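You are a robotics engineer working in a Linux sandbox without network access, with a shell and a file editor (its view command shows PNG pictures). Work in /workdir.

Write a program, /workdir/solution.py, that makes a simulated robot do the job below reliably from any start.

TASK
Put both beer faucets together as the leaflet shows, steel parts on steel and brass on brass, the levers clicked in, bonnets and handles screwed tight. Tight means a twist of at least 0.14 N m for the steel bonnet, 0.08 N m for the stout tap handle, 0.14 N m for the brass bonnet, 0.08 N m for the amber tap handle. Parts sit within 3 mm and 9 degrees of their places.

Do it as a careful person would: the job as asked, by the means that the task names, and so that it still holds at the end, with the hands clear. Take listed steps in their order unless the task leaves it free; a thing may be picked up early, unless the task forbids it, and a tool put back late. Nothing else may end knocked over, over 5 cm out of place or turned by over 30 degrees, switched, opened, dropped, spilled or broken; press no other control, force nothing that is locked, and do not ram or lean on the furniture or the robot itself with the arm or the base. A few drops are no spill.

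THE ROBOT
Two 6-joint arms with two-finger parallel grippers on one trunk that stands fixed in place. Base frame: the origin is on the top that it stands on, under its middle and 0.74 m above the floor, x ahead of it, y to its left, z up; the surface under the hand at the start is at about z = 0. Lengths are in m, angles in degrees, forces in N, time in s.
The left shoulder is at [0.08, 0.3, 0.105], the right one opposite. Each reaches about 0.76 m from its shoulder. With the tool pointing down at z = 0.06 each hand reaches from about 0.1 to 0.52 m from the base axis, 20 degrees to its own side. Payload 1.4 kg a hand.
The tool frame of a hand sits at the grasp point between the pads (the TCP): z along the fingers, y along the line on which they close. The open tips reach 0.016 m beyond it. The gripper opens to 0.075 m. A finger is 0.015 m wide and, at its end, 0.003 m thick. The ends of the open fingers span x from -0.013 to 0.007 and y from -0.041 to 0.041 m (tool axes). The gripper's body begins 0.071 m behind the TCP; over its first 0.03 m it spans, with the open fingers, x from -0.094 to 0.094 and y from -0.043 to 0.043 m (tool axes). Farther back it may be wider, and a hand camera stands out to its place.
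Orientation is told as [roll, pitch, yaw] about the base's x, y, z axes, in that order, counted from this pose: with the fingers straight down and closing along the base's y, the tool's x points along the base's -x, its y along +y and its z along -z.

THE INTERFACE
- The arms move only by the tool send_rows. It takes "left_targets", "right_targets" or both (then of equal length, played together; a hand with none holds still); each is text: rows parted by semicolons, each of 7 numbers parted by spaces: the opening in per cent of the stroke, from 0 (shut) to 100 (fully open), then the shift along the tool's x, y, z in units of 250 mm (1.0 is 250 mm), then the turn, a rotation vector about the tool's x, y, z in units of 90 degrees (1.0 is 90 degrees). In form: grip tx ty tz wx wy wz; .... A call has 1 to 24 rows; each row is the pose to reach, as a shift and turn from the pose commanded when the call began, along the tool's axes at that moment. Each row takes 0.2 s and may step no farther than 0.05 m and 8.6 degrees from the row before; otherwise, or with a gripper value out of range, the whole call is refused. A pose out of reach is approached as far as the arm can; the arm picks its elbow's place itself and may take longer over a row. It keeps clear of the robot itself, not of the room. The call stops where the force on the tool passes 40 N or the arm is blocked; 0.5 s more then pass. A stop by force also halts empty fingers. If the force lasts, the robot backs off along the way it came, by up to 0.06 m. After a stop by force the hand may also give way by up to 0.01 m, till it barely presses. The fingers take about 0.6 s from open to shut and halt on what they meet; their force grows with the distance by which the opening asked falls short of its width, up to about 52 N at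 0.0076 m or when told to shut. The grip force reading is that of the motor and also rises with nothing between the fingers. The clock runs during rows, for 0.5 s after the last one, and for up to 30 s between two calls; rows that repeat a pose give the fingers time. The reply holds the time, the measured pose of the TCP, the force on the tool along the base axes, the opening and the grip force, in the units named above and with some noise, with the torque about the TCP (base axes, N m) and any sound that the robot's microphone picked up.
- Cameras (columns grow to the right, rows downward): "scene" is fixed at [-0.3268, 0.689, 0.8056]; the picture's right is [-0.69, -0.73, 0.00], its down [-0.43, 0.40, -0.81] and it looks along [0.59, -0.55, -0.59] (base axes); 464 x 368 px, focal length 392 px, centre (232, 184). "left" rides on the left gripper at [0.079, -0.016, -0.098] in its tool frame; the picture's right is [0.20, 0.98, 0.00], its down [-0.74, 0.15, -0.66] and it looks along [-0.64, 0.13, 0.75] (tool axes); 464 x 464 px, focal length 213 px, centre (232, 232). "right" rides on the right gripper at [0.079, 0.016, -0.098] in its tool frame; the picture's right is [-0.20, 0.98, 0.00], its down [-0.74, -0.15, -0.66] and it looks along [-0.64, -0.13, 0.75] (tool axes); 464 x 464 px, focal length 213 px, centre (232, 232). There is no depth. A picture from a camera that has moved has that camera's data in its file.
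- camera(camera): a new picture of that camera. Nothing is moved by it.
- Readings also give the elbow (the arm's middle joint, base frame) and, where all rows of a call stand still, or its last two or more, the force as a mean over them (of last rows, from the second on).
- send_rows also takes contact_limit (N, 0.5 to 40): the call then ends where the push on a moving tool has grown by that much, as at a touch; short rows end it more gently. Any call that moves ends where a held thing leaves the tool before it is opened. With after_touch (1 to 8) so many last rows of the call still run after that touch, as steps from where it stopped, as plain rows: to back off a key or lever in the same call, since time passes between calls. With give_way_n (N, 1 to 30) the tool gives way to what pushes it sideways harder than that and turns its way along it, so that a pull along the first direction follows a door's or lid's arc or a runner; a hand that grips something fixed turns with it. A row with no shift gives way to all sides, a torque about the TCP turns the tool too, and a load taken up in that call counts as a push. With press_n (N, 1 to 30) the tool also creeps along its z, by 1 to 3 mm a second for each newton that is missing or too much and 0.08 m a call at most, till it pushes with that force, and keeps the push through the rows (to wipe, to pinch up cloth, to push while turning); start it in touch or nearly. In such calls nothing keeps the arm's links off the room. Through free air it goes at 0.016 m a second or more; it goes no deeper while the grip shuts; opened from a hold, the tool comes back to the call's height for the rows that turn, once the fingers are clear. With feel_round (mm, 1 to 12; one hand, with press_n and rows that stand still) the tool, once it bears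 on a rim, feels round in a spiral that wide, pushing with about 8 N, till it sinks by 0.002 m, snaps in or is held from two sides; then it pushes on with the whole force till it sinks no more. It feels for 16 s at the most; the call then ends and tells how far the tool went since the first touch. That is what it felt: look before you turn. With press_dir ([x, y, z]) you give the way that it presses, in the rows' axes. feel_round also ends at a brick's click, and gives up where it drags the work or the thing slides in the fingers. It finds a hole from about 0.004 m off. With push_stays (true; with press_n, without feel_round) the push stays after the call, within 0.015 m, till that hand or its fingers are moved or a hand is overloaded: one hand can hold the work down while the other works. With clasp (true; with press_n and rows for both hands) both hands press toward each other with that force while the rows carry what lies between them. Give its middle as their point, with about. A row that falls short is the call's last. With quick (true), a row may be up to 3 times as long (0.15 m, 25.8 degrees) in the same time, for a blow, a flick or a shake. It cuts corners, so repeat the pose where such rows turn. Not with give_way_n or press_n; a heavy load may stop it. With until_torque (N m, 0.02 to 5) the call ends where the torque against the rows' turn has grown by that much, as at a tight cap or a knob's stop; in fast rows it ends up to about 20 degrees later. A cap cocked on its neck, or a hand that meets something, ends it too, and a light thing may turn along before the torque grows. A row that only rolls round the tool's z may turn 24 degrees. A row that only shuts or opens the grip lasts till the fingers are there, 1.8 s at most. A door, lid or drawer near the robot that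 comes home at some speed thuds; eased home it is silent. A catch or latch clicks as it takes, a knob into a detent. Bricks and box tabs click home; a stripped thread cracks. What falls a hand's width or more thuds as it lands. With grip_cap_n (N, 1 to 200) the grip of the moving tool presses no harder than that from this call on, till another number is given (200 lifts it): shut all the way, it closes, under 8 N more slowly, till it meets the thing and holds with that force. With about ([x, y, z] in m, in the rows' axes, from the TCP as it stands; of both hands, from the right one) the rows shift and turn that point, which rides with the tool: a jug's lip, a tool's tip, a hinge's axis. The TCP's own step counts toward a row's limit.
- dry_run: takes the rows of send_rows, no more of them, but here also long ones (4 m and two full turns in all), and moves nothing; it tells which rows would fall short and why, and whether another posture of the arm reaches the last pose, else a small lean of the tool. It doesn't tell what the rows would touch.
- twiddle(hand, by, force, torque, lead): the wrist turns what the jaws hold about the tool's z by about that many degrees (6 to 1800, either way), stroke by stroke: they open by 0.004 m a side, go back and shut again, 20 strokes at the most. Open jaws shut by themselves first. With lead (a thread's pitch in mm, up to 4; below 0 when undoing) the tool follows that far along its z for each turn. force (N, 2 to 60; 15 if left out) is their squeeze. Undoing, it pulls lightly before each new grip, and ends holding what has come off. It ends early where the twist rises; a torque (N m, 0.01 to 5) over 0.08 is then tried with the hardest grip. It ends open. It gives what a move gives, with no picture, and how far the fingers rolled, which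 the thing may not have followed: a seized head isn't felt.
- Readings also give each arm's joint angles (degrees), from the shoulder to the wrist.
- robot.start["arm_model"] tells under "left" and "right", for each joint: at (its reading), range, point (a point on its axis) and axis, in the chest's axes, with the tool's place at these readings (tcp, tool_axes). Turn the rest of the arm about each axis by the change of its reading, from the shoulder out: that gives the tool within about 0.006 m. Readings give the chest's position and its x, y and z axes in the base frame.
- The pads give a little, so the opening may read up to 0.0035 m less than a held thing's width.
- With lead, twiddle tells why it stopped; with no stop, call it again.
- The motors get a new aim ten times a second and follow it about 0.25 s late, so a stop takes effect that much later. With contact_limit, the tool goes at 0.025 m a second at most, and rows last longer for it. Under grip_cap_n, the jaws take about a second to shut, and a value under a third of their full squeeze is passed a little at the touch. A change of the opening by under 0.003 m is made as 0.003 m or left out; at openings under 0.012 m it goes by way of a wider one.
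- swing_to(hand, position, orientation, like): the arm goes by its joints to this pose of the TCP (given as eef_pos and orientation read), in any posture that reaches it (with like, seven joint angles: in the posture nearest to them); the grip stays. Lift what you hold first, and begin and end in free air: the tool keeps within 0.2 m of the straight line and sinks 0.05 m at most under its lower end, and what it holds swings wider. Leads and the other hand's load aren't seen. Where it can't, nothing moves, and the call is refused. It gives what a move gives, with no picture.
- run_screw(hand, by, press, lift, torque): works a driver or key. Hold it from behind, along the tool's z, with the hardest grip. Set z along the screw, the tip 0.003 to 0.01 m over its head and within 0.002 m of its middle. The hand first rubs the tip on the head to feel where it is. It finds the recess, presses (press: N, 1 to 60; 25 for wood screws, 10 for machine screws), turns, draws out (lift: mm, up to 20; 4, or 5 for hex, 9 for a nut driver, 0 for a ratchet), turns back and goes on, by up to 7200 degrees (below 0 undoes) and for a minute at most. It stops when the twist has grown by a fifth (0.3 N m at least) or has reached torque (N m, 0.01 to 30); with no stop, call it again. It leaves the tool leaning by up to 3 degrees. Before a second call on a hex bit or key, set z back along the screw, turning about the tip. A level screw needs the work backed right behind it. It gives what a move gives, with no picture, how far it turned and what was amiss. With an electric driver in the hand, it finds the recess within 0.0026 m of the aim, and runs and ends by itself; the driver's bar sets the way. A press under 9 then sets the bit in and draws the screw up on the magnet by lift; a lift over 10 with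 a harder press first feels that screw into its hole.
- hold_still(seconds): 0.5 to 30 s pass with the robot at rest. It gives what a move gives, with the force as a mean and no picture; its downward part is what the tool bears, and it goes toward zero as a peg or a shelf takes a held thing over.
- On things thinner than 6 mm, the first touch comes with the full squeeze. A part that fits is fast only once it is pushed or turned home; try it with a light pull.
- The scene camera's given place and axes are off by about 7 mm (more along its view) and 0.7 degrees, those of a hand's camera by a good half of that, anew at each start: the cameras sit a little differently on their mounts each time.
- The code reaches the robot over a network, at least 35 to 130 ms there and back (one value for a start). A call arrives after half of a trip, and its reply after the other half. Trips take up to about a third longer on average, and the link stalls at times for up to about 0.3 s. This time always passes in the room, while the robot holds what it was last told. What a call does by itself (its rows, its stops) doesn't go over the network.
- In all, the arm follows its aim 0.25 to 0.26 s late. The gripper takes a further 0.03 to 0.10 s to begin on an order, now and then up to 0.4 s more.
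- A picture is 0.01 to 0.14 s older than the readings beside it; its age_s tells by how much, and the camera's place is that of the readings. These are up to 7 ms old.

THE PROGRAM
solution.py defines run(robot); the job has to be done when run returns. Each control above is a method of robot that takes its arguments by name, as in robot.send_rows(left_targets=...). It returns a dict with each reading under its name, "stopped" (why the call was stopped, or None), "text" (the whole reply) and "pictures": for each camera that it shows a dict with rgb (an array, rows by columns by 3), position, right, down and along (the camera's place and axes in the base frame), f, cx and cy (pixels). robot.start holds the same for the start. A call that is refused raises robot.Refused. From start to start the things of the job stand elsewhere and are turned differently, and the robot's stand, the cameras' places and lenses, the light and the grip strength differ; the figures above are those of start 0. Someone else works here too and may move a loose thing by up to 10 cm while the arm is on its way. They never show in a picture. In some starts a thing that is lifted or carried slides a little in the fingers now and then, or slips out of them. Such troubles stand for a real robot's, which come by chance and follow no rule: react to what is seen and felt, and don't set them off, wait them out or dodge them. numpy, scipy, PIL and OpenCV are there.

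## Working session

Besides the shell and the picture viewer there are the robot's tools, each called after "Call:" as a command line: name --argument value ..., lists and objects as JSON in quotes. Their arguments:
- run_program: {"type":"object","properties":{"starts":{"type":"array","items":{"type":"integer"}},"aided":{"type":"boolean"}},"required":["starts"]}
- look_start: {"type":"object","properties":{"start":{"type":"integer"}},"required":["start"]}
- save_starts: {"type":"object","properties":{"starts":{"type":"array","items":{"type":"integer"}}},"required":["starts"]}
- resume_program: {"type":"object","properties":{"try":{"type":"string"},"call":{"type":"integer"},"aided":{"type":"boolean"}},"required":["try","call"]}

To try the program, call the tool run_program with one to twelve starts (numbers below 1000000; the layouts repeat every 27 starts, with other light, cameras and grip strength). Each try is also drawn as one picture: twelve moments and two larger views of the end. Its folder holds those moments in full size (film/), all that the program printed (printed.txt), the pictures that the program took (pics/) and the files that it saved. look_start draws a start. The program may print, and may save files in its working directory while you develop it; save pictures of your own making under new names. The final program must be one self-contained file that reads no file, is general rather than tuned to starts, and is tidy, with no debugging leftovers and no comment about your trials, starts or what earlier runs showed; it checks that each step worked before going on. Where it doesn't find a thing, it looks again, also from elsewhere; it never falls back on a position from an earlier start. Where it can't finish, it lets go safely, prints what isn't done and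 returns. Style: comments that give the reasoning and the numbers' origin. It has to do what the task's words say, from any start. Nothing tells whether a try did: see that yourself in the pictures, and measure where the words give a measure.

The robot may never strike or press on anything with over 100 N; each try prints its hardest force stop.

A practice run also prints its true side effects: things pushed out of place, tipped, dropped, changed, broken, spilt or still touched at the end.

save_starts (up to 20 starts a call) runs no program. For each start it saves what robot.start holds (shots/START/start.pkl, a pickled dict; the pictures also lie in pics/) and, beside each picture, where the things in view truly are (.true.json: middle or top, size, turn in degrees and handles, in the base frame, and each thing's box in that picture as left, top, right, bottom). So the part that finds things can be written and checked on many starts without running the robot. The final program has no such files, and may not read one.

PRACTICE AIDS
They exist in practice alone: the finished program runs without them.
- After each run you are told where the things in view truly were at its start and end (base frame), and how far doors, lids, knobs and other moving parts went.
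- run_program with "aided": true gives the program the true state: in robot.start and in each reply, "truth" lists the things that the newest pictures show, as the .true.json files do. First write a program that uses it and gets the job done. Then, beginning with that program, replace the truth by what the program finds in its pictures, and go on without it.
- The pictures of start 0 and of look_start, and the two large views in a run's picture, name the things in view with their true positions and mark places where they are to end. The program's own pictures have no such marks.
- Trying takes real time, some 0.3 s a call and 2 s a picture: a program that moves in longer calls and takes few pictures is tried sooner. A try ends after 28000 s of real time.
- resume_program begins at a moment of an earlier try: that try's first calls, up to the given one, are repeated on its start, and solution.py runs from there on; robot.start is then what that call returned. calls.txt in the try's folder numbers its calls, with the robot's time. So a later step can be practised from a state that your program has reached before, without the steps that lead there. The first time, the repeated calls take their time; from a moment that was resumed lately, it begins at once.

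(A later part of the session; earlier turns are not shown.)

```bash
cd /workdir && cat src/f_find.py src/c_models.py
```

```text
# ======================================================================================
# Finding things. Colours are judged against the green mat in the same picture, which
# takes out each camera's exposure and colour cast.
# ======================================================================================

GREY_FROM_MAT = np.array([0.2, 0.12])  # log red/green and blue/green of anything colourless
PAINTS = ("grey", "white", "black", "brass", "red", "blue")


def ramp(x, zero, one):
    return np.clip((x - zero) / (one - zero), 0, 1)


def paint(view, mat, stand):
    """Gives the view a share of each paint for each pixel; returns the mat's log colour."""
    logs = np.log(blurred(view.rgb, 0.5) + 8)
    light, tint = logs[..., 1], logs[..., ::2] - logs[..., 1:2]
    pixels = np.stack(np.meshgrid(*[np.arange(4.0, side, 6) for side in light.shape[::-1]]), -1)
    on_table = level_distance(view.on_level(pixels, 0), stand) < 0.5
    colours = sample(np.dstack([light, tint]), pixels[on_table & view.shows(pixels)])
    if mat is None:
        colours = colours[(colours[:, 1] < -0.07) & (colours[:, 2] < -0.05)]
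    else:
        colours = colours[np.linalg.norm(colours[:, 1:] - mat[1:], axis=1) < 0.07]
    if len(colours) > 150:
        mat = np.median(colours, 0)
    elif mat is None:
        raise Trouble("the mat isn't in view")
    light, tint = light - mat[0], tint - mat[1:]
    red, blue = tint[..., 0], tint[..., 1]
    # The ramps run from the mat's and grey's scatter to the lower quartile of each material.
    paints = {"brass": ramp(-blue, 0.08, 0.5), "blue": ramp(blue - red, 0.1, 0.65),
              "red": ramp(red, 0.35, 0.8) * ramp(blue, -0.4, -0.25)}
    paints["grey"] = (ramp(tint @ GREY_FROM_MAT / (GREY_FROM_MAT @ GREY_FROM_MAT), 0.1, 0.9)
                      * ramp(sum(paints.values()), 0.5, 0))
    paints["white"] = paints["grey"] * ramp(light, -0.1, 0.2)
    paints["black"] = paints["grey"] * ramp(light, -0.05, -0.7)
    view.paints = np.dstack([255 * paints[name] for name in PAINTS]).astype(np.uint8)
    return mat


def repaint(view, bright, dark, marks):
    """Tells grey parts from the colourless fixtures that they lie on, given as solids.

    On a dark one a part is what isn't black. On a bright one it is what has fine shading,
    away from the fixture's own edges and marks.
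    """
    def covered(solids, margin):
        return view.silhouette([solid.hull(margin) for solid in solids])

    grey, black = (view.paints[..., PAINTS.index(name)] for name in ("grey", "black"))
    light = np.log(view.rgb.mean(-1) + 25)
    shading = ramp(blurred(abs(blurred(light, 0.6) - blurred(light, 1.8)), 1), 0.018, 0.07)
    tops = [Solid(slab.middle + slab.half * UP, slab.half * [1, 1, 0], slab.axes)
            for slab in bright]
    plain = (cv2.erode(covered(tops, 0), disc(4))
             > cv2.dilate(covered(dark + marks, 0.5 * MM), disc(4)))
    on_bright = cv2.dilate(covered(bright, 0.5 * MM), disc(1)) > 0
    on_dark = np.where(on_bright, cv2.erode(covered(dark, 0), disc(2)), covered(dark, 5 * MM)) > 0
    grey[:] = np.where(on_dark, grey - np.minimum(2.0 * black, grey),
                       np.where(on_bright, grey * cv2.erode(shading, disc(1)) * plain, grey))


class Part:
    """A thing to be fitted. `foot` and `axis` tell where it lies, as far as that is known."""

    def __init__(self, name, shape, paints, mirrors=False):
        self.name, self.shape, self.mirrors = name, shape, mirrors
        self.paints = [PAINTS.index(name) for name in paints]
        self.is_rod = shape.length > 0.03
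        self.foot = self.axis = None
        self.tumbled = False  # of a ring: it may rest any way up
        self.inverted = False  # of a standing ring: what serves as its foot is really its top
        self.faucet = None  # once it is on one
        self.to_turn = 0.0  # what is thought to be left of its thread
        self.doubts = []  # places where a close look didn't bear it out

    def lying(self, foot, axis):
        """A copy of the part in another pose."""
        ghost = copy.copy(self)
        ghost.foot, ghost.axis = foot, axis
        return ghost

    def stands(self):
        return self.axis[2] > 0.7

    def needs_tipping(self):
        return not self.is_rod and (self.inverted or not self.stands())

    def turns(self, axis):
        """The spread of a guess at the axis: a rod may slope, a ring stands or lies level."""
        return 5.5 * DEG if self.is_rod else 15 * DEG * UP * (axis[2] < 0.7)

    def underside(self):
        """A point under each corner of the part's profile."""
        heights, radii = self.shape.profile.T[..., None]
        return self.foot + heights * self.axis - radii * np.hypot(*self.axis[:2]) * UP

    def lowest(self):
        return self.underside()[:, 2].min()

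    def middle(self):
        return self.foot + self.shape.length / 2 * self.axis

    def solids(self):
        ends = {LEVER: (0, 6.5, 21, 60.8), HANDLE: (0, 15, 45, 75, 104)}.get(self.shape)
        ends = np.array(ends) * MM if ends else (0, self.shape.length)
        return [Solid.rod(self.foot + low * self.axis, self.foot + high * self.axis,
                          self.shape.radius_at(np.linspace(low, high, 9)).max())
                for low, high in zip(ends, ends[1:])]

    def share(self, paints):
        return np.minimum(paints[..., self.paints].sum(-1, dtype=np.float32) / 255, 1)

    def outline(self, view, foot, axes):
        eye = (view.place - foot) @ axes
        spacing = 1.5 * np.linalg.norm(eye) / view.f
        edges = (self.shape.horizon(eye, axes[2], spacing) if self.mirrors
                 else self.shape.edges(eye, spacing))
        # In a picture of its own paint a part is bright; in full colour any step will do.
        return Edges(edges.points, edges.tangents, edges.outward, 0 if view.rgb.ndim == 3 else -1)

    def fit(self, views, foot, axis, shifts, turns, reaches, frame=np.eye(3), by_paint=True,
            slack=()):
        """Refines a pose. Gives it with the contrast (0 to 1) along its outline in each view.

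        `shifts` and `turns` are the pose's spreads along and about the axes of `frame`;
        `slack` is the spread of each camera's own place.
        """
        if by_paint:
            views = [view.showing(100 * self.share(view.paints)) for view in views]
        pivot = self.shape.length / 2 * UP
        middle, start = foot + pivot[2] * axis, axes_about(axis)

        def pose(x):
            axes = from_rotvec(frame @ x[3:6]) @ start
            return middle + frame @ x[:3] - axes @ pivot, axes

        def placed(edges, x, k):
            place, axes = pose(x)
            if len(slack):
                place = place + views[k].axes[:, :2] @ x[7 + 2 * k:9 + 2 * k]
            # Blur swells or shrinks an outline all round; x[6] takes that up.
            return Edges(edges.points + x[6] * edges.outward, edges.tangents, edges.outward,
                         edges.polarity).moved(place, axes)

        def model(x):
            return [(view, None, placed(edges, x, k),
                     lambda y, k=k, edges=edges: views[k].pixels(placed(edges, y, k).points))
                    for k, view in enumerate(views) for edges in [self.outline(view, *pose(x))]]

        spread = np.r_[np.ones(3) * shifts, np.ones(3) * turns + 1e-5, 0.15 * MM,
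                       np.repeat(slack, 2)]
        x = fit_edges(model, spread, reaches).x
        contrasts = [contrast_along(view, *edges.in_picture(view))
                     for view, _, edges, _ in model(x)]
        return pose(x)[0], pose(x)[1][:, 2], np.array(contrasts)

    def seek(self, views, foot, axis, frame):
        """Like fit, against any background, for a part that may have slid or pivoted in the jaws.

        It is sought within 9 mm and 18 degrees in the x-z plane of `frame`.
        """
        middle, best = foot + self.shape.length / 2 * axis, (-np.inf, foot, axis)
        slides = np.stack(np.meshgrid(np.arange(-9, 9.1, 1.2), 0, np.arange(-9, 9.1, 1.2)), -1)
        slides = slides.reshape(-1, 3) * MM @ frame.T
        for angle in np.arange(-18, 18.1, 1.5) * DEG:
            turned = from_rotvec(angle * frame[:, 1]) @ axis
            place, axes = middle - self.shape.length / 2 * turned, axes_about(turned)
            # Of outlines that show alike, the one nearer to the old pose is the likelier.
            scores = -0.1 * abs(angle) - 3 * np.linalg.norm(slides, axis=1)
            for view in views:
                edges = self.outline(view, place, axes).moved(place, axes)[::2]
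                scores += np.nan_to_num(contrast_along(
                    view, view.pixels(edges.points + slides[:, None]), edges.in_picture(view)[1]))
            best = max(best, (scores.max(), place + slides[scores.argmax()], turned),
                       key=lambda pose: pose[0])
        return self.fit(views, *best[1:], 2 * MM, 2 * DEG, (3, 2, 1.5, 1.5), by_paint=False)


def contrast_along(view, pixels, normals):
    """The mean step (0 to 1) across outlines; NaN where too little of one is in view."""
    seen = view.shows(pixels)
    step = sample(view.rgb, pixels - 1.2 * normals) - sample(view.rgb, pixels + 1.8 * normals)
    step = np.tanh(np.linalg.norm(step, axis=-1) / 50) if view.rgb.ndim == 3 else step / 100
    return (step * seen).sum(-1) / np.where(seen.mean(-1) > 0.3, seen.sum(-1), np.nan)


def make_parts():
    """The twelve parts, the larger of each colour first."""
    return [Part("amber handle", HANDLE, ("red", "brass")),
            Part("stout handle", HANDLE, ("black",)),
            Part("brass bonnet", BONNET, ("brass",)),
            Part("brass lever", LEVER, ("brass",)),
            Part("brass collar", COLLAR, ("brass",)),
            Part("first cup", CUP, ("blue",)),
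            Part("second cup", CUP, ("blue",)),
            Part("steel bonnet", BONNET, ("grey",), mirrors=True),
            Part("steel lever", LEVER, ("grey",), mirrors=True),
            Part("first seat", SEAT, ("grey",)),
            Part("second seat", SEAT, ("grey",)),
            Part("steel collar", COLLAR, ("grey",), mirrors=True)]


class Map:
    """Paints on level planes, averaged over views. What lies in a plane adds up sharply."""

    CELL = 1.3 * MM

    def __init__(self, views, spots):
        self.views, self.levels = views, {}
        self.corner = spots[:, :2].min(0) - 0.09
        self.size = ((np.ptp(spots[:, :2], axis=0) + 0.18) / self.CELL).astype(int).tolist()
        rows, columns = np.indices(self.size)  # rows run along x, columns along y
        self.points = np.dstack([self.corner + self.CELL * np.dstack([rows, columns]), 0 * rows])

    def level(self, z):
        """The mean paints (0 to 255) in this plane, and how well each cell was seen."""
        if z not in self.levels:
            total = np.zeros((*self.size, len(PAINTS) + 1), np.float32)
            for view in self.views:
                pixels = np.indices(view.blocked.shape)[::-1].transpose(1, 2, 0)
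                steep = np.maximum(-view.rays(pixels)[..., 2], 0)
                # Steep rays smear tall things least; near ones show most detail.
                weight = steep**7 * (0.25 / view.place[2])**3 * view.shows(pixels)
                layers = np.dstack([view.paints * weight[..., None], weight]).astype(np.float32)
                to_plane = np.c_[[0, self.CELL, 0], [self.CELL, 0, 0],
                                 np.r_[self.corner, z] - view.place]
                camera = np.c_[view.f * np.eye(3, 2), np.r_[view.centre, 1]] @ view.axes.T
                for first in (0, 4):
                    total[..., first:first + 4] += cv2.warpPerspective(
                        layers[..., first:first + 4], camera @ to_plane, self.size[::-1],
                        flags=cv2.INTER_LINEAR | cv2.WARP_INVERSE_MAP)
            self.levels[z] = total[..., :-1] / np.maximum(total[..., -1:], 0.01), total[..., -1]
        return self.levels[z]

    def cells(self, points):
        return (points[:, 1::-1] - self.corner[::-1]) / self.CELL

    def footprint(self, solids, margin):
        mask = np.zeros(self.size, np.uint8)
        for solid in solids:
            cells = self.cells(solid.hull(margin))
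            cv2.fillConvexPoly(mask, cv2.convexHull((4 * cells).astype(np.int32)), 1, shift=2)
        return mask > 0

    def match(self, image, depth, reach, yaws, count):
        """The best places and yaws for a footprint in an image of shares.

        depth(x, y) tells how far a point lies within the footprint. A match is filled inside
        and empty in a band around; cells that are NaN count as undecided.
        """
        undecided = np.isnan(image).astype(np.float32)
        image = np.nan_to_num(image, nan=0.35).astype(np.float32)
        side = int(reach / self.CELL) + 5
        x, y = self.CELL * (np.indices((2 * side + 1,) * 2) - side)
        best, best_yaw = np.full(image.shape, -1.0), np.zeros(image.shape)
        for yaw in yaws:
            inside = depth(x * np.cos(yaw) + y * np.sin(yaw), y * np.cos(yaw) - x * np.sin(yaw))
            core, band = inside > 0, (inside < -2 * MM) & (inside > -6 * MM)
            score = cv2.filter2D(image, -1, core / core.sum() - 0.7 * band / band.sum())
            score[cv2.filter2D(undecided, -1, core / core.sum()) > 0.7] = 0
            best_yaw[score > best] = yaw
            best = np.maximum(best, score)
        found = []
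        for _ in range(count):
            cell = np.unravel_index(best.argmax(), best.shape)
            found.append((best[cell], self.points[cell], best_yaw[cell]))
            best[level_distance(self.points, self.points[cell]) < max(reach, 12 * MM)] = -1
        return found

    def best_views(self, point, count):
        """Near views of the point, from directions as different as may be."""
        views = [view for view in self.views if view.shows(view.pixels(point), 10)
                 and (point - view.place) @ view.axes[:, 2] > 0]
        ways = np.array([view.place - point for view in views]).reshape(-1, 3)
        merit, chosen = np.sqrt(abs(unit(ways)[:, 2])) / np.linalg.norm(ways, axis=1), []
        for _ in range(min(count, len(views))):
            chosen.append(merit.argmax())
            unlike = np.linalg.norm(unit(ways) - unit(ways[chosen[-1]]), axis=1)
            merit *= np.minimum(unlike, 0.5)**0.3
        return [views[k] for k in chosen]


def rectangle(half):
    return lambda x, y: np.minimum(half[0] - abs(x), half[1] - abs(y))


def find_robot(map_):
    """The place and axes of the robot's fixed parts, from the dark plates under its arms.

    The calibrated frame hangs on the joints, and lies up to a centimetre off those plates.
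    """
    paints, seen = map_.level(2 * MM)
    black = np.where(seen < 0.01, np.nan, paints[..., PAINTS.index("black")] / 255)
    plates = []
    for expected in ARM_PLATE * [[1, 1, 1], [1, -1, 1]]:
        near = (abs(map_.points - expected) < ARM_PLATE_HALF + 25 * MM).all(-1)
< truncated lines 301-394 >
...       + sum(level_distance(spine[4], place) < 15 * MM for place in part.doubts))
                best = max(best, (np.median(np.nan_to_num(contrasts)) / 2**flaws, foot, axis),
                           key=lambda pose: pose[0])
    return best


def shows_seat(view, faucet):
    """Whether the crisp edge of a seat's bore shows on the smooth floor of a neck."""
    around = heading(np.arange(0, 360, 15) * DEG)
    radii = (4.4 + np.array([-0.7, 0.7, -1.9]))[:, None, None] * MM  # the bore's, 7.3 mm up
    offsets = np.stack(np.meshgrid(*[np.arange(-3, 3.1, 0.3) * MM] * 2, 0), -1).reshape(-1, 1, 1, 3)
    middle = faucet.at(FITTINGS[SEAT].home + 7.3 * MM)
    inside, outside, deeper = sample(np.log(view.rgb + 10.0), view.pixels(
        middle + offsets + radii * around)).swapaxes(0, 1)
    # A smooth floor darkens toward the wall too, but about as much farther in.
    steps = np.median(np.linalg.norm(outside - inside, axis=-1)
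                      - 2 * np.linalg.norm(inside - deeper, axis=-1), 1)
    log("seat", steps.max())
    return steps.max() > 0.14  # a seat gives 0.2 to 1, a bare floor about 0.08


def shows_thread(views, bonnet):
    """Whether a standing bonnet has its wide bore up, and not the plate with its small hole."""
    around, edges = heading(np.arange(0, 360, 10) * DEG), []
    for low, high in ((4, 8), (9, 13.6)):  # the hole's radius is 5.8 mm, the bore's about 12
        radii = np.arange(low, high, 0.5)[:, None, None] * MM
        points = bonnet.foot + BONNET.length * UP + radii * around
        logs = np.hstack([np.log(sample(view.rgb, view.pixels(points)) + 25) for view in views])
        edges.append(np.median(np.linalg.norm(logs[3:] - logs[:-3], axis=-1).max(0)))
    log("thread", edges)
    return edges[1] > 1.5 * edges[0]  # plates give a ratio under 0.8, bores one of 3 and more


def shows_cup(view, faucet):
    """Whether blue shows round the lever, where the top of a cup belongs."""
    around = heading(np.arange(0, 360, 15) * DEG)
    points = faucet.at(FITTINGS[CUP].home + CUP.length) + 6.5 * MM * around
    blue = sample(view.paints[..., PAINTS.index("blue")], view.pixels(points)).mean() / 255
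    log("cup", blue)
    return blue > 0.15


def corners(low, high):
    return np.array([[x, y, z] for x in (low[0], high[0]) for y in (low[1], high[1])
                     for z in (low[2], high[2])])


def ray_hits_box(eye, points, low, high):
    """Whether the box lies between the eye and each point."""
    way = points - eye
    way = np.where(abs(way) < 1e-9, 1e-9, way)
    a, b = (np.asarray(low) - eye) / way, (np.asarray(high) - eye) / way
    enter, leave = np.minimum(a, b).max(-1), np.maximum(a, b).min(-1)
    return (enter < leave) & (enter < 1) & (leave > 0)


# ======================================================================================
# The gripper as its own camera sees it. Finger points are (x, distance out from the pad,
# z) in the tool frame, triangulated from pictures at several openings.
# ======================================================================================

FINGER_BACK = [((5.67, 3.25, 12.08), (5.64, 6.89, -8.13), (0, 1, 0), 8),
               ((5.82, 8.43, -14.56), (5.91, 22.1, -47.37), (0, 1, 0), 14),
               ((5.57, 0.6, 14.7), (5.57, 1.8, 14.7), (0, 0, 1), 1)]
FINGER_PAD = [((-9.0, -0.2, 10.57), (-34.54, 1.15, -17.33), (-1, -1, 0), 12),
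              ((3.5, 0.15, 15.05), (-6.5, 0.06, 14.44), (0, -1, 1), 3)]
FINGER_PIECES = [
    np.array([(x, y, z) for x, z, thick in [(6, 15, 3), (-7, 15, 3), (6, -11, 7.5), (-29, -11, 7.5)]
              for y in (-0.3, thick)]) * MM,
    np.array([(x, y, z) for x, z, thick in [(6, -11, 7.5), (-29, -11, 7.5), (7, -54, 26),
                                            (8, -70, 26), (-60, -33, 10), (-94, -50, 14),
                                            (-94, -70, 26)] for y in (0.5, thick)]) * MM]
GRIPPER_BODY = corners((-0.094, -0.052, -0.16), (0.004, 0.052, -0.066))


def on_finger(points, finger, opening):
    return np.asarray(points) * [1, finger, 1] + [0, finger * opening / 2, 0]


def finger_edges(opening):
    """The outlines of open fingers, dark against whatever lies behind them."""
    parts = []
    for finger in (-1, 1):
        for a, b, outward, count in FINGER_BACK + FINGER_PAD:
            a, b = on_finger(np.array([a, b]) * MM, finger, opening)
            parts.append(Edges.line(a, b, np.array(outward) * [1, finger, 1], 1,
                                    np.linalg.norm(b - a) / count))
    return Edges.join(parts)


def gripper_mask(view, mount, opening, margin=3):
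    mask = np.zeros(view.rgb.shape[:2], np.uint8)
    pieces = [on_finger(piece, finger, opening) for piece in FINGER_PIECES for finger in (-1, 1)]
    for piece in pieces + [GRIPPER_BODY]:
        outline = cv2.convexHull((16 * view.pixels(piece, mount)).astype(np.int32))
        cv2.fillConvexPoly(mask, outline, 1, shift=4)
    return cv2.dilate(mask, disc(margin))


# ======================================================================================
# The faucet stand, in its own frame: origin under the middle of its plate, x from the
# spouts to the back, y toward the steel faucet. Measured from calibrated pictures.
# ======================================================================================

PLATE = np.array([(-97.2, -134.5, 0.0), (97.2, 134.5, 4.0)]) * MM
PLATE_NEAR_EDGE = 3.2 * MM  # its sides mirror the mat, so a near edge shows at this height
TRAY, TRAY_ROUND = np.array([(-87.8, -105.1, 4.2), (8.3, 105.1, 14.5)]) * MM, 2.3 * MM
TOWER, TOWER_ROUND = np.array([(12.9, -109.5, 4.2), (81.7, 109.5, 122.1)]) * MM, 4.9 * MM
BOLT = np.array([85.0, 122.0, 7.0]) * MM  # the top of one of the four in the plate's corners
LABEL_MIDDLE, LABEL_HALF = np.array([47.3, 60.0, 122.8]) * MM, np.array([10.0, 32.0]) * MM
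NECK_RIM = np.array([-42.5, 60.0, 130.9]) * MM
FAUCET_BOXES = np.array([[(-84, -14, 78), (15, 14, 110)], [(-88, -9, 45), (-68, 9, 90)],
                         [(-4, -19, 74), (15, 19, 114)]]) * MM


def box_outline(eye, box, rounding, skip):
    """The outline of a dark box with rounded edges. `skip` names edges by their way out."""
    low, high = box[0] + rounding, box[1] - rounding
    parts = []
    for along in np.eye(3)[high - low > 0.03]:
        for signs in ((-1, -1), (-1, 1), (1, -1), (1, 1)):
            out = np.insert(signs, along.argmax(), 0)
            corner = np.where(out > 0, high, low)
            to_eye = (eye - corner) * (1 - along)
            across = unit(np.cross(along, to_eye))
            normal = np.sign(across @ out) * across + rounding * to_eye / (to_eye @ to_eye)
            if (normal * out + along).min() > 0.05 and not skip(out):
                start = corner + rounding * normal
                parts.append(Edges.line(start + 6 * MM * along,
                                        start + (high - low - 6 * MM) * along, normal, 1, 7 * MM))
    return parts


def stand_edges(eye):
    """The edges of the stand that show clearly from a point in its frame."""
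    # Where tray and tower meet, dark lies on dark and the edge is unsure.
    parts = box_outline(eye, TRAY, TRAY_ROUND, lambda out: out[0] > 0)
    parts += box_outline(eye, TOWER, TOWER_ROUND, lambda out: out[2] < 0)
    for across, along in (np.eye(3)[:2], np.eye(3)[1::-1]):
        for out in (-across, across):
            middle = out * PLATE[1]
            middle[2] = PLATE_NEAR_EDGE if (eye - middle) @ out > 0 else PLATE[1, 2]
            reach = along * (PLATE[1] - 8 * MM)
            parts.append(Edges.line(middle - reach, middle + reach, out, 0, 7 * MM))
            for side in (-1, 1) if eye[2] > 0.15 else ():
                middle = LABEL_MIDDLE * [1, side, 1] + out * (LABEL_HALF @ across[:2])
                reach = along * (LABEL_HALF @ along[:2] - 2 * MM)
                parts.append(Edges.line(middle - reach, middle + reach, out, -1))
    edges = Edges.join(parts)
    hidden = ray_hits_box(eye, edges.points, TOWER[0] + 4 * MM, TOWER[1] - 4 * MM)
    neck = np.array([(-57, -15, 100), (-27, 15, 133)]) * MM
    for side in (-1, 1):
        for low, high in [*FAUCET_BOXES, neck] + np.array([0, side * NECK_RIM[1], 0]):
            hidden |= ray_hits_box(eye, edges.points, low, high)
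    return edges[~hidden]


# ======================================================================================
# Obstacles
# ======================================================================================

class Solid:
    """A box (3 half sizes) or a cylinder about its z (radius, half length), maybe padded."""

    def __init__(self, middle, half, axes=np.eye(3), pad=0.0):
        self.middle, self.half = np.asarray(middle, float), np.asarray(half, float)
        self.axes, self.pad = axes, pad

    @staticmethod
    def box(low, high):
        return Solid((np.asarray(low) + high) / 2, (np.asarray(high) - low) / 2)

    @staticmethod
    def rod(a, b, radius):
        a, b = np.asarray(a, float), np.asarray(b, float)
        return Solid((a + b) / 2, (radius, np.linalg.norm(b - a) / 2), axes_about(b - a))

    def moved(self, place, axes):
        return Solid(axes @ self.middle + place, self.half, axes @ self.axes, self.pad)

    def hull(self, margin=0.0):
        half = self.half + self.pad + margin
        if len(half) == 3:
            return corners(-half, half) @ self.axes.T + self.middle
        rim = half[0] * heading(np.arange(0, 360, 30) * DEG)
        return np.r_[rim - half[1] * UP, rim + half[1] * UP] @ self.axes.T + self.middle

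    def distance(self, points):
        local = abs((points - self.middle) @ self.axes)
        if len(self.half) == 2:
            local = np.stack([np.hypot(local[..., 0], local[..., 1]), local[..., 2]], -1)
        beyond = local - self.half
        return (np.sqrt((np.maximum(beyond, 0)**2).sum(-1)) + np.minimum(beyond.max(-1), 0)
                - self.pad)


def axes_about(direction):
    """Some right-handed axes whose z is the given direction."""
    z = unit(np.asarray(direction, float))
    x = unit(np.cross(UP if abs(z[2]) < 0.9 else [0.0, 1.0, 0.0], z))
    return np.stack([x, np.cross(z, x), z], 1)


def stand_solids():
    """The plate and the tray first, then all that stands on them."""
    solids = [Solid.box(*PLATE), Solid.box(*TRAY), Solid.box(*TOWER)]
    for side in (-1, 1):
        solids += [Solid.box(*box) for box in FAUCET_BOXES + [0, side * NECK_RIM[1], 0]]
        rim = NECK_RIM * [1, side, 1]
        solids.append(Solid.rod(rim - 0.03 * UP, rim, 12 * MM))
        solids += [Solid.rod(top * [1, 1, 0], top, 6 * MM)
                   for top in BOLT * [[1, side, 1], [-1, side, 1]]]
    return solids


# The robot may stand anywhere along the table, and turned. So the mat round the stand is given
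# in the stand's frame: the cards stand somewhere behind it, and the wall behind them.
CARD_HEIGHT = 0.3
CARD_ZONE = Solid.box((0.125, -0.65, 0), (0.5, 0.65, 2 * MM))
WALL = Solid.box((0.47, -1, 0), (0.6, 1, 1))
OFF_THE_MAT = [Solid.box((-1, -1, 0), (-0.33, 1, 0.03)), Solid.box((0.31, -1, 0), (1, 1, 0.03)),
               Solid.box((-1, -1, 0), (1, -0.6, 0.03)), Solid.box((-1, 0.6, 0), (1, 1, 0.03))]


def card_solid(footprint):
    """The room that a card takes above its footprint; it leans back by more than 15 degrees."""
    depth, width, _ = footprint.half
    return Solid.box((0, -width, 0), (0.3, width, CARD_HEIGHT + 0.01)).moved(
        footprint.middle - depth * footprint.axes[:, 0], footprint.axes @ turn(1, 15 * DEG))


ARM_PLATE, ARM_PLATE_HALF = arm_foot(1) * [1, 1, 0], np.array([34.5, 99, 3]) * MM


def robot_solids():
    """What doesn't move of the robot."""
    # The mast between the arms: its foot, its leaning pole and the room under its head.
    solids = [Solid.rod((0, 0, 0), (0, 0, 0.05), 0.051), Solid.rod((0, 0, 0), (0, 0, 0.09), 0.043),
              Solid.rod((0, 0, 0.07), (-0.2, 0, 0.55), 0.033),
              Solid.rod((0, 0, 0.07), (-0.1, 0, 0.65), 0.033)]
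    for side in (-1, 1):
        # An arm's plate, its base motor and the room that its shoulder sweeps.
        foot = ARM_PLATE * [1, side, 1]
        solids += [Solid(foot, ARM_PLATE_HALF), Solid.rod(foot, foot + 0.07 * UP, 0.039),
                   Solid.rod(foot + 0.06 * UP, foot + 0.14 * UP, 0.06)]
    return solids


def hand_balls(side, opening):
    """Balls (x, y, z, radius in the tool frame) that cover the gripper and its camera."""
    finger = [(x, 1.5, 13.3, 1.7) for x in (4.3, 0.8, -2.7, -6)]
    finger += [(x, 2, 8, 2.2) for x in (3.8, -4, -10.5)] + [(x, 2.5, 1, 3) for x in (3, -6, -16)]
    finger += [(x, 3.5, -9, 4) for x in (2, -11, -24)] + [(x, 6, -22, 6.5) for x in (0, -18, -38)]
    finger += [(x, 9, -37, 10) for x in (-3, -28, -55)]
    finger += [(x, 13, -57, 14) for x in (-6, -32, -58, -82)]
    finger = np.array(finger) * MM
    balls = [np.c_[on_finger(finger[:, :3], sign, opening), finger[:, 3]] for sign in (-1, 1)]
    body = [(x, y, -84, 20) for x in (-10, -44, -78) for y in (-34, 0, 34)]
    body += [(-44, 0, z, 36) for z in (-115, -145)]
    body += [(87, -18 * side, -107, 24), (55, -12 * side, -128, 15), (20, -6 * side, -146, 15)]
    return np.concatenate(balls + [np.array(body) * MM])


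def from_guard(points):
    """The way to each point from the level bar that is guarded over the nearer arm's plate."""
    middle = (ARM_PLATE + [0.002, 0, 0.038]) * np.where(points[..., 1:2] > 0, 1, [1, -1, 1])
    return points - np.clip(points, middle - [0, 0.071, 0], middle + [0, 0.071, 0])


def guard_gap(side, q, opening):
    """How far a hand is from the guard that the robot keeps round the nearer arm's foot.

    The guard is far coarser than the parts; this is a fit to dry_run's refusals, good to 5 mm.
    """
    tcp, axes = forward(side, q)
    finger = np.array([(2, 19, -50), (-2, -3, 9)]) * MM
    balls = np.r_[np.array([(93, -20 * side, -111), (-53, 0, -68)]) * MM,
                  on_finger(finger, -1, opening), on_finger(finger, 1, opening)]
    at = tcp[..., None, :] + balls @ axes.swapaxes(-1, -2)
    bar = np.linalg.norm(from_guard(at), axis=-1)
    at[..., 1] = abs(at[..., 1])
    post = np.linalg.norm(at - np.clip(at, ARM_PLATE, ARM_PLATE + 0.135 * UP), axis=-1) - 0.019
    return (np.minimum(bar, post) - np.array([55, 109, 52, 53, 52, 53]) * MM).min(-1)


def link_balls(side, q):
    """Places and radii of balls that cover the upper arm, the forearm and the wrist."""
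    (shoulder, elbow, pitch, wrist), _, _ = chain(side, q)
    yaw = turn(2, -side * q[..., 0])
    forearm = (yaw @ turn(1, q[..., 1] + q[..., 2]))[..., 2]
    motor_side = -(yaw @ turn(1, q[..., 1] + q[..., 2] + q[..., 3]))[..., 0]
    places = [shoulder + share * (elbow - shoulder) for share in (0.3, 0.5, 0.7, 1.0)]
    places += [pitch - back * forearm for back in (0.21, 0.15, 0.1, 0.05, 0.0)]
    places += [wrist, wrist + 0.057 * motor_side]
    return np.stack(places, -2), np.array([45, 45, 45, 60, 58, 42, 42, 42, 48, 50, 43]) * MM
```

```bash
cd /workdir && sed -n 295,400p src/f_find.py
```

```text
    """
    paints, seen = map_.level(2 * MM)
    black = np.where(seen < 0.01, np.nan, paints[..., PAINTS.index("black")] / 255)
    plates = []
    for expected in ARM_PLATE * [[1, 1, 1], [1, -1, 1]]:
        near = (abs(map_.points - expected) < ARM_PLATE_HALF + 25 * MM).all(-1)
        (score, middle, _), = map_.match(np.where(near, black, 0), rectangle(ARM_PLATE_HALF), 0.11,
                                         np.arange(-3, 4) * DEG, 1)
        plates.append(middle if score > 0.2 else expected)
    axes = turn(2, azimuth(plates[0] - plates[1]) - np.pi / 2)
    return np.mean(plates, 0) - ARM_PLATE[0] * axes[:, 0], axes


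BOARD_HALF = np.array([60, 35, 5]) * MM


def find_boards(map_, known):
    """Solids for each drying board: its slab, its socket and its peg."""
    paints, _ = map_.level(10 * MM)
    white = paints[..., PAINTS.index("white")] / 255
    white[map_.footprint(known, 0)] = 0
    boards = []
    for score, middle, yaw in map_.match(white, rectangle(BOARD_HALF), 0.07,
                                         np.arange(0, 180, 2) * DEG, 2):
        if score > 0.45:
            # The socket's shaded bore tells that end from the peg's.
            ends = [middle + 30 * MM * heading(yaw + flip) for flip in (0, np.pi)]
            socket, peg = sorted(ends, key=lambda end: white[
                level_distance(map_.points, end) < 13 * MM].mean())
            boards.append([Solid(middle + BOARD_HALF * UP, BOARD_HALF, turn(2, yaw)),
                           Solid.rod(socket, socket + 27 * MM * UP, 14 * MM),
                           Solid.rod(peg, peg + 27 * MM * UP, 6 * MM)])
    return boards


def find_cards(map_, zone):
    """Footprints that run back from the fronts of the leaflet and the card, within this zone.

    Whatever is wider than a board there, and isn't seen to be mat, may be a part of them.
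    """
    paints, seen = map_.level(2 * MM)
    taken = ((paints[..., [0, 3, 4, 5]].sum(-1) > 150) | (seen < 0.01)).astype(np.uint8)
    taken = cv2.morphologyEx(taken, cv2.MORPH_CLOSE, np.ones((3, 3)))
    taken &= cv2.dilate(cv2.morphologyEx(taken, cv2.MORPH_OPEN, disc(35)), disc(15))
    taken = cv2.morphologyEx(taken * map_.footprint([zone], 0), cv2.MORPH_OPEN, disc(13))
    cards = []
    for outline in cv2.findContours(taken, cv2.RETR_EXTERNAL, cv2.CHAIN_APPROX_NONE)[0]:
        columns, rows = cv2.approxPolyDP(outline, 7, True)[:, 0].T
        bends = map_.points[rows, columns]
        for start, side in zip(bends, np.roll(bends, -1, 0) - bends):
            axes = turn(2, azimuth(side) + np.pi / 2)
            if axes[:, 0] @ zone.axes[:, 0] > 0.6:
                # Rounding off the outline has cost its corners some 4 mm.
                cards.append(Solid.box((-4 * MM, -np.linalg.norm(side) - 0.015, 0),
                                       (0.3, 0.015, 2 * MM)).moved(start, axes))
    return cards


def find_part(map_, part, known, alike, support):
    """The best pose for this part outside the known solids, led by its contrast.

    The solids in `alike` have its paint themselves; support(point) is the height of the ground.
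    """
    shape, guesses = part.shape, []
    alike = map_.footprint(alike, 1.5 * MM)
    heights = {HANDLE: (13, 22), LEVER: (9, 17)}.get(shape, shape.length / MM + np.array([0, 12]))
    for z in np.round(heights) * MM:
        paints, seen = map_.level(z)
        image = part.share(paints)
        image[(seen < 0.01) | alike | map_.footprint(known, 1.5 * MM)] = np.nan
        if part.is_rod:
            def depth(x, y):
                return np.minimum(shape.radius_at(x + shape.length / 2) - abs(y) - 0.8 * MM,
                                  shape.length / 2 - abs(x))
            found = map_.match(image, depth, shape.length / 2, np.arange(0, 360, 6) * DEG, 3)
            guesses += [(score, middle + (z - 2 * MM) * UP - shape.length / 2 * axis, axis)
                        for score, middle, yaw in found for axis in (heading(yaw), -heading(yaw))]
        else:
            def depth(x, y):
                off = np.hypot(x, y)
                return np.where(off < 5 * MM, -1 * MM, shape.radius - off)
            found = map_.match(image, depth, shape.radius, [0], 5)
            guesses += [(score, *pose) for score, middle, _ in found
                        if abs(support(middle) + shape.length - z) < 6 * MM
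                        for pose in ring_poses(shape, middle + support(middle) * UP, part.tumbled)]
    best = (0.0, None, None)
    enough = max([0.12] + [0.4 * guess[0] for guess in guesses if not part.doubts])
    for score, foot, axis in guesses:
        views = map_.best_views(foot + shape.length / 2 * axis, 6)
        if score > enough and views:
            shifts = 4 * MM if part.is_rod else [2 * MM, 2 * MM, 0.5 * MM]
            foot, axis, contrasts = part.fit(views, foot, axis, shifts, part.turns(axis),
                                             (4, 3, 3, 2, 1.5))
            spine = foot + np.linspace(0, shape.length, 9)[:, None] * axis
            if all(solid.distance(spine[4]) > 0 for solid in known):
                # An outline that a fixture of the same paint could lend it counts half; so
                # does one sunk in the table, or one that a close look didn't bear out before.
                lent = sample(alike, map_.cells(spine)).mean()
                flaws = (lent**2 + (part.lying(foot, axis).lowest() < -3.5 * MM)
                         + sum(level_distance(spine[4], place) < 15 * MM for place in part.doubts))
                best = max(best, (np.median(np.nan_to_num(contrasts)) / 2**flaws, foot, axis),
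                           key=lambda pose: pose[0])
    return best


def shows_seat(view, faucet):
```

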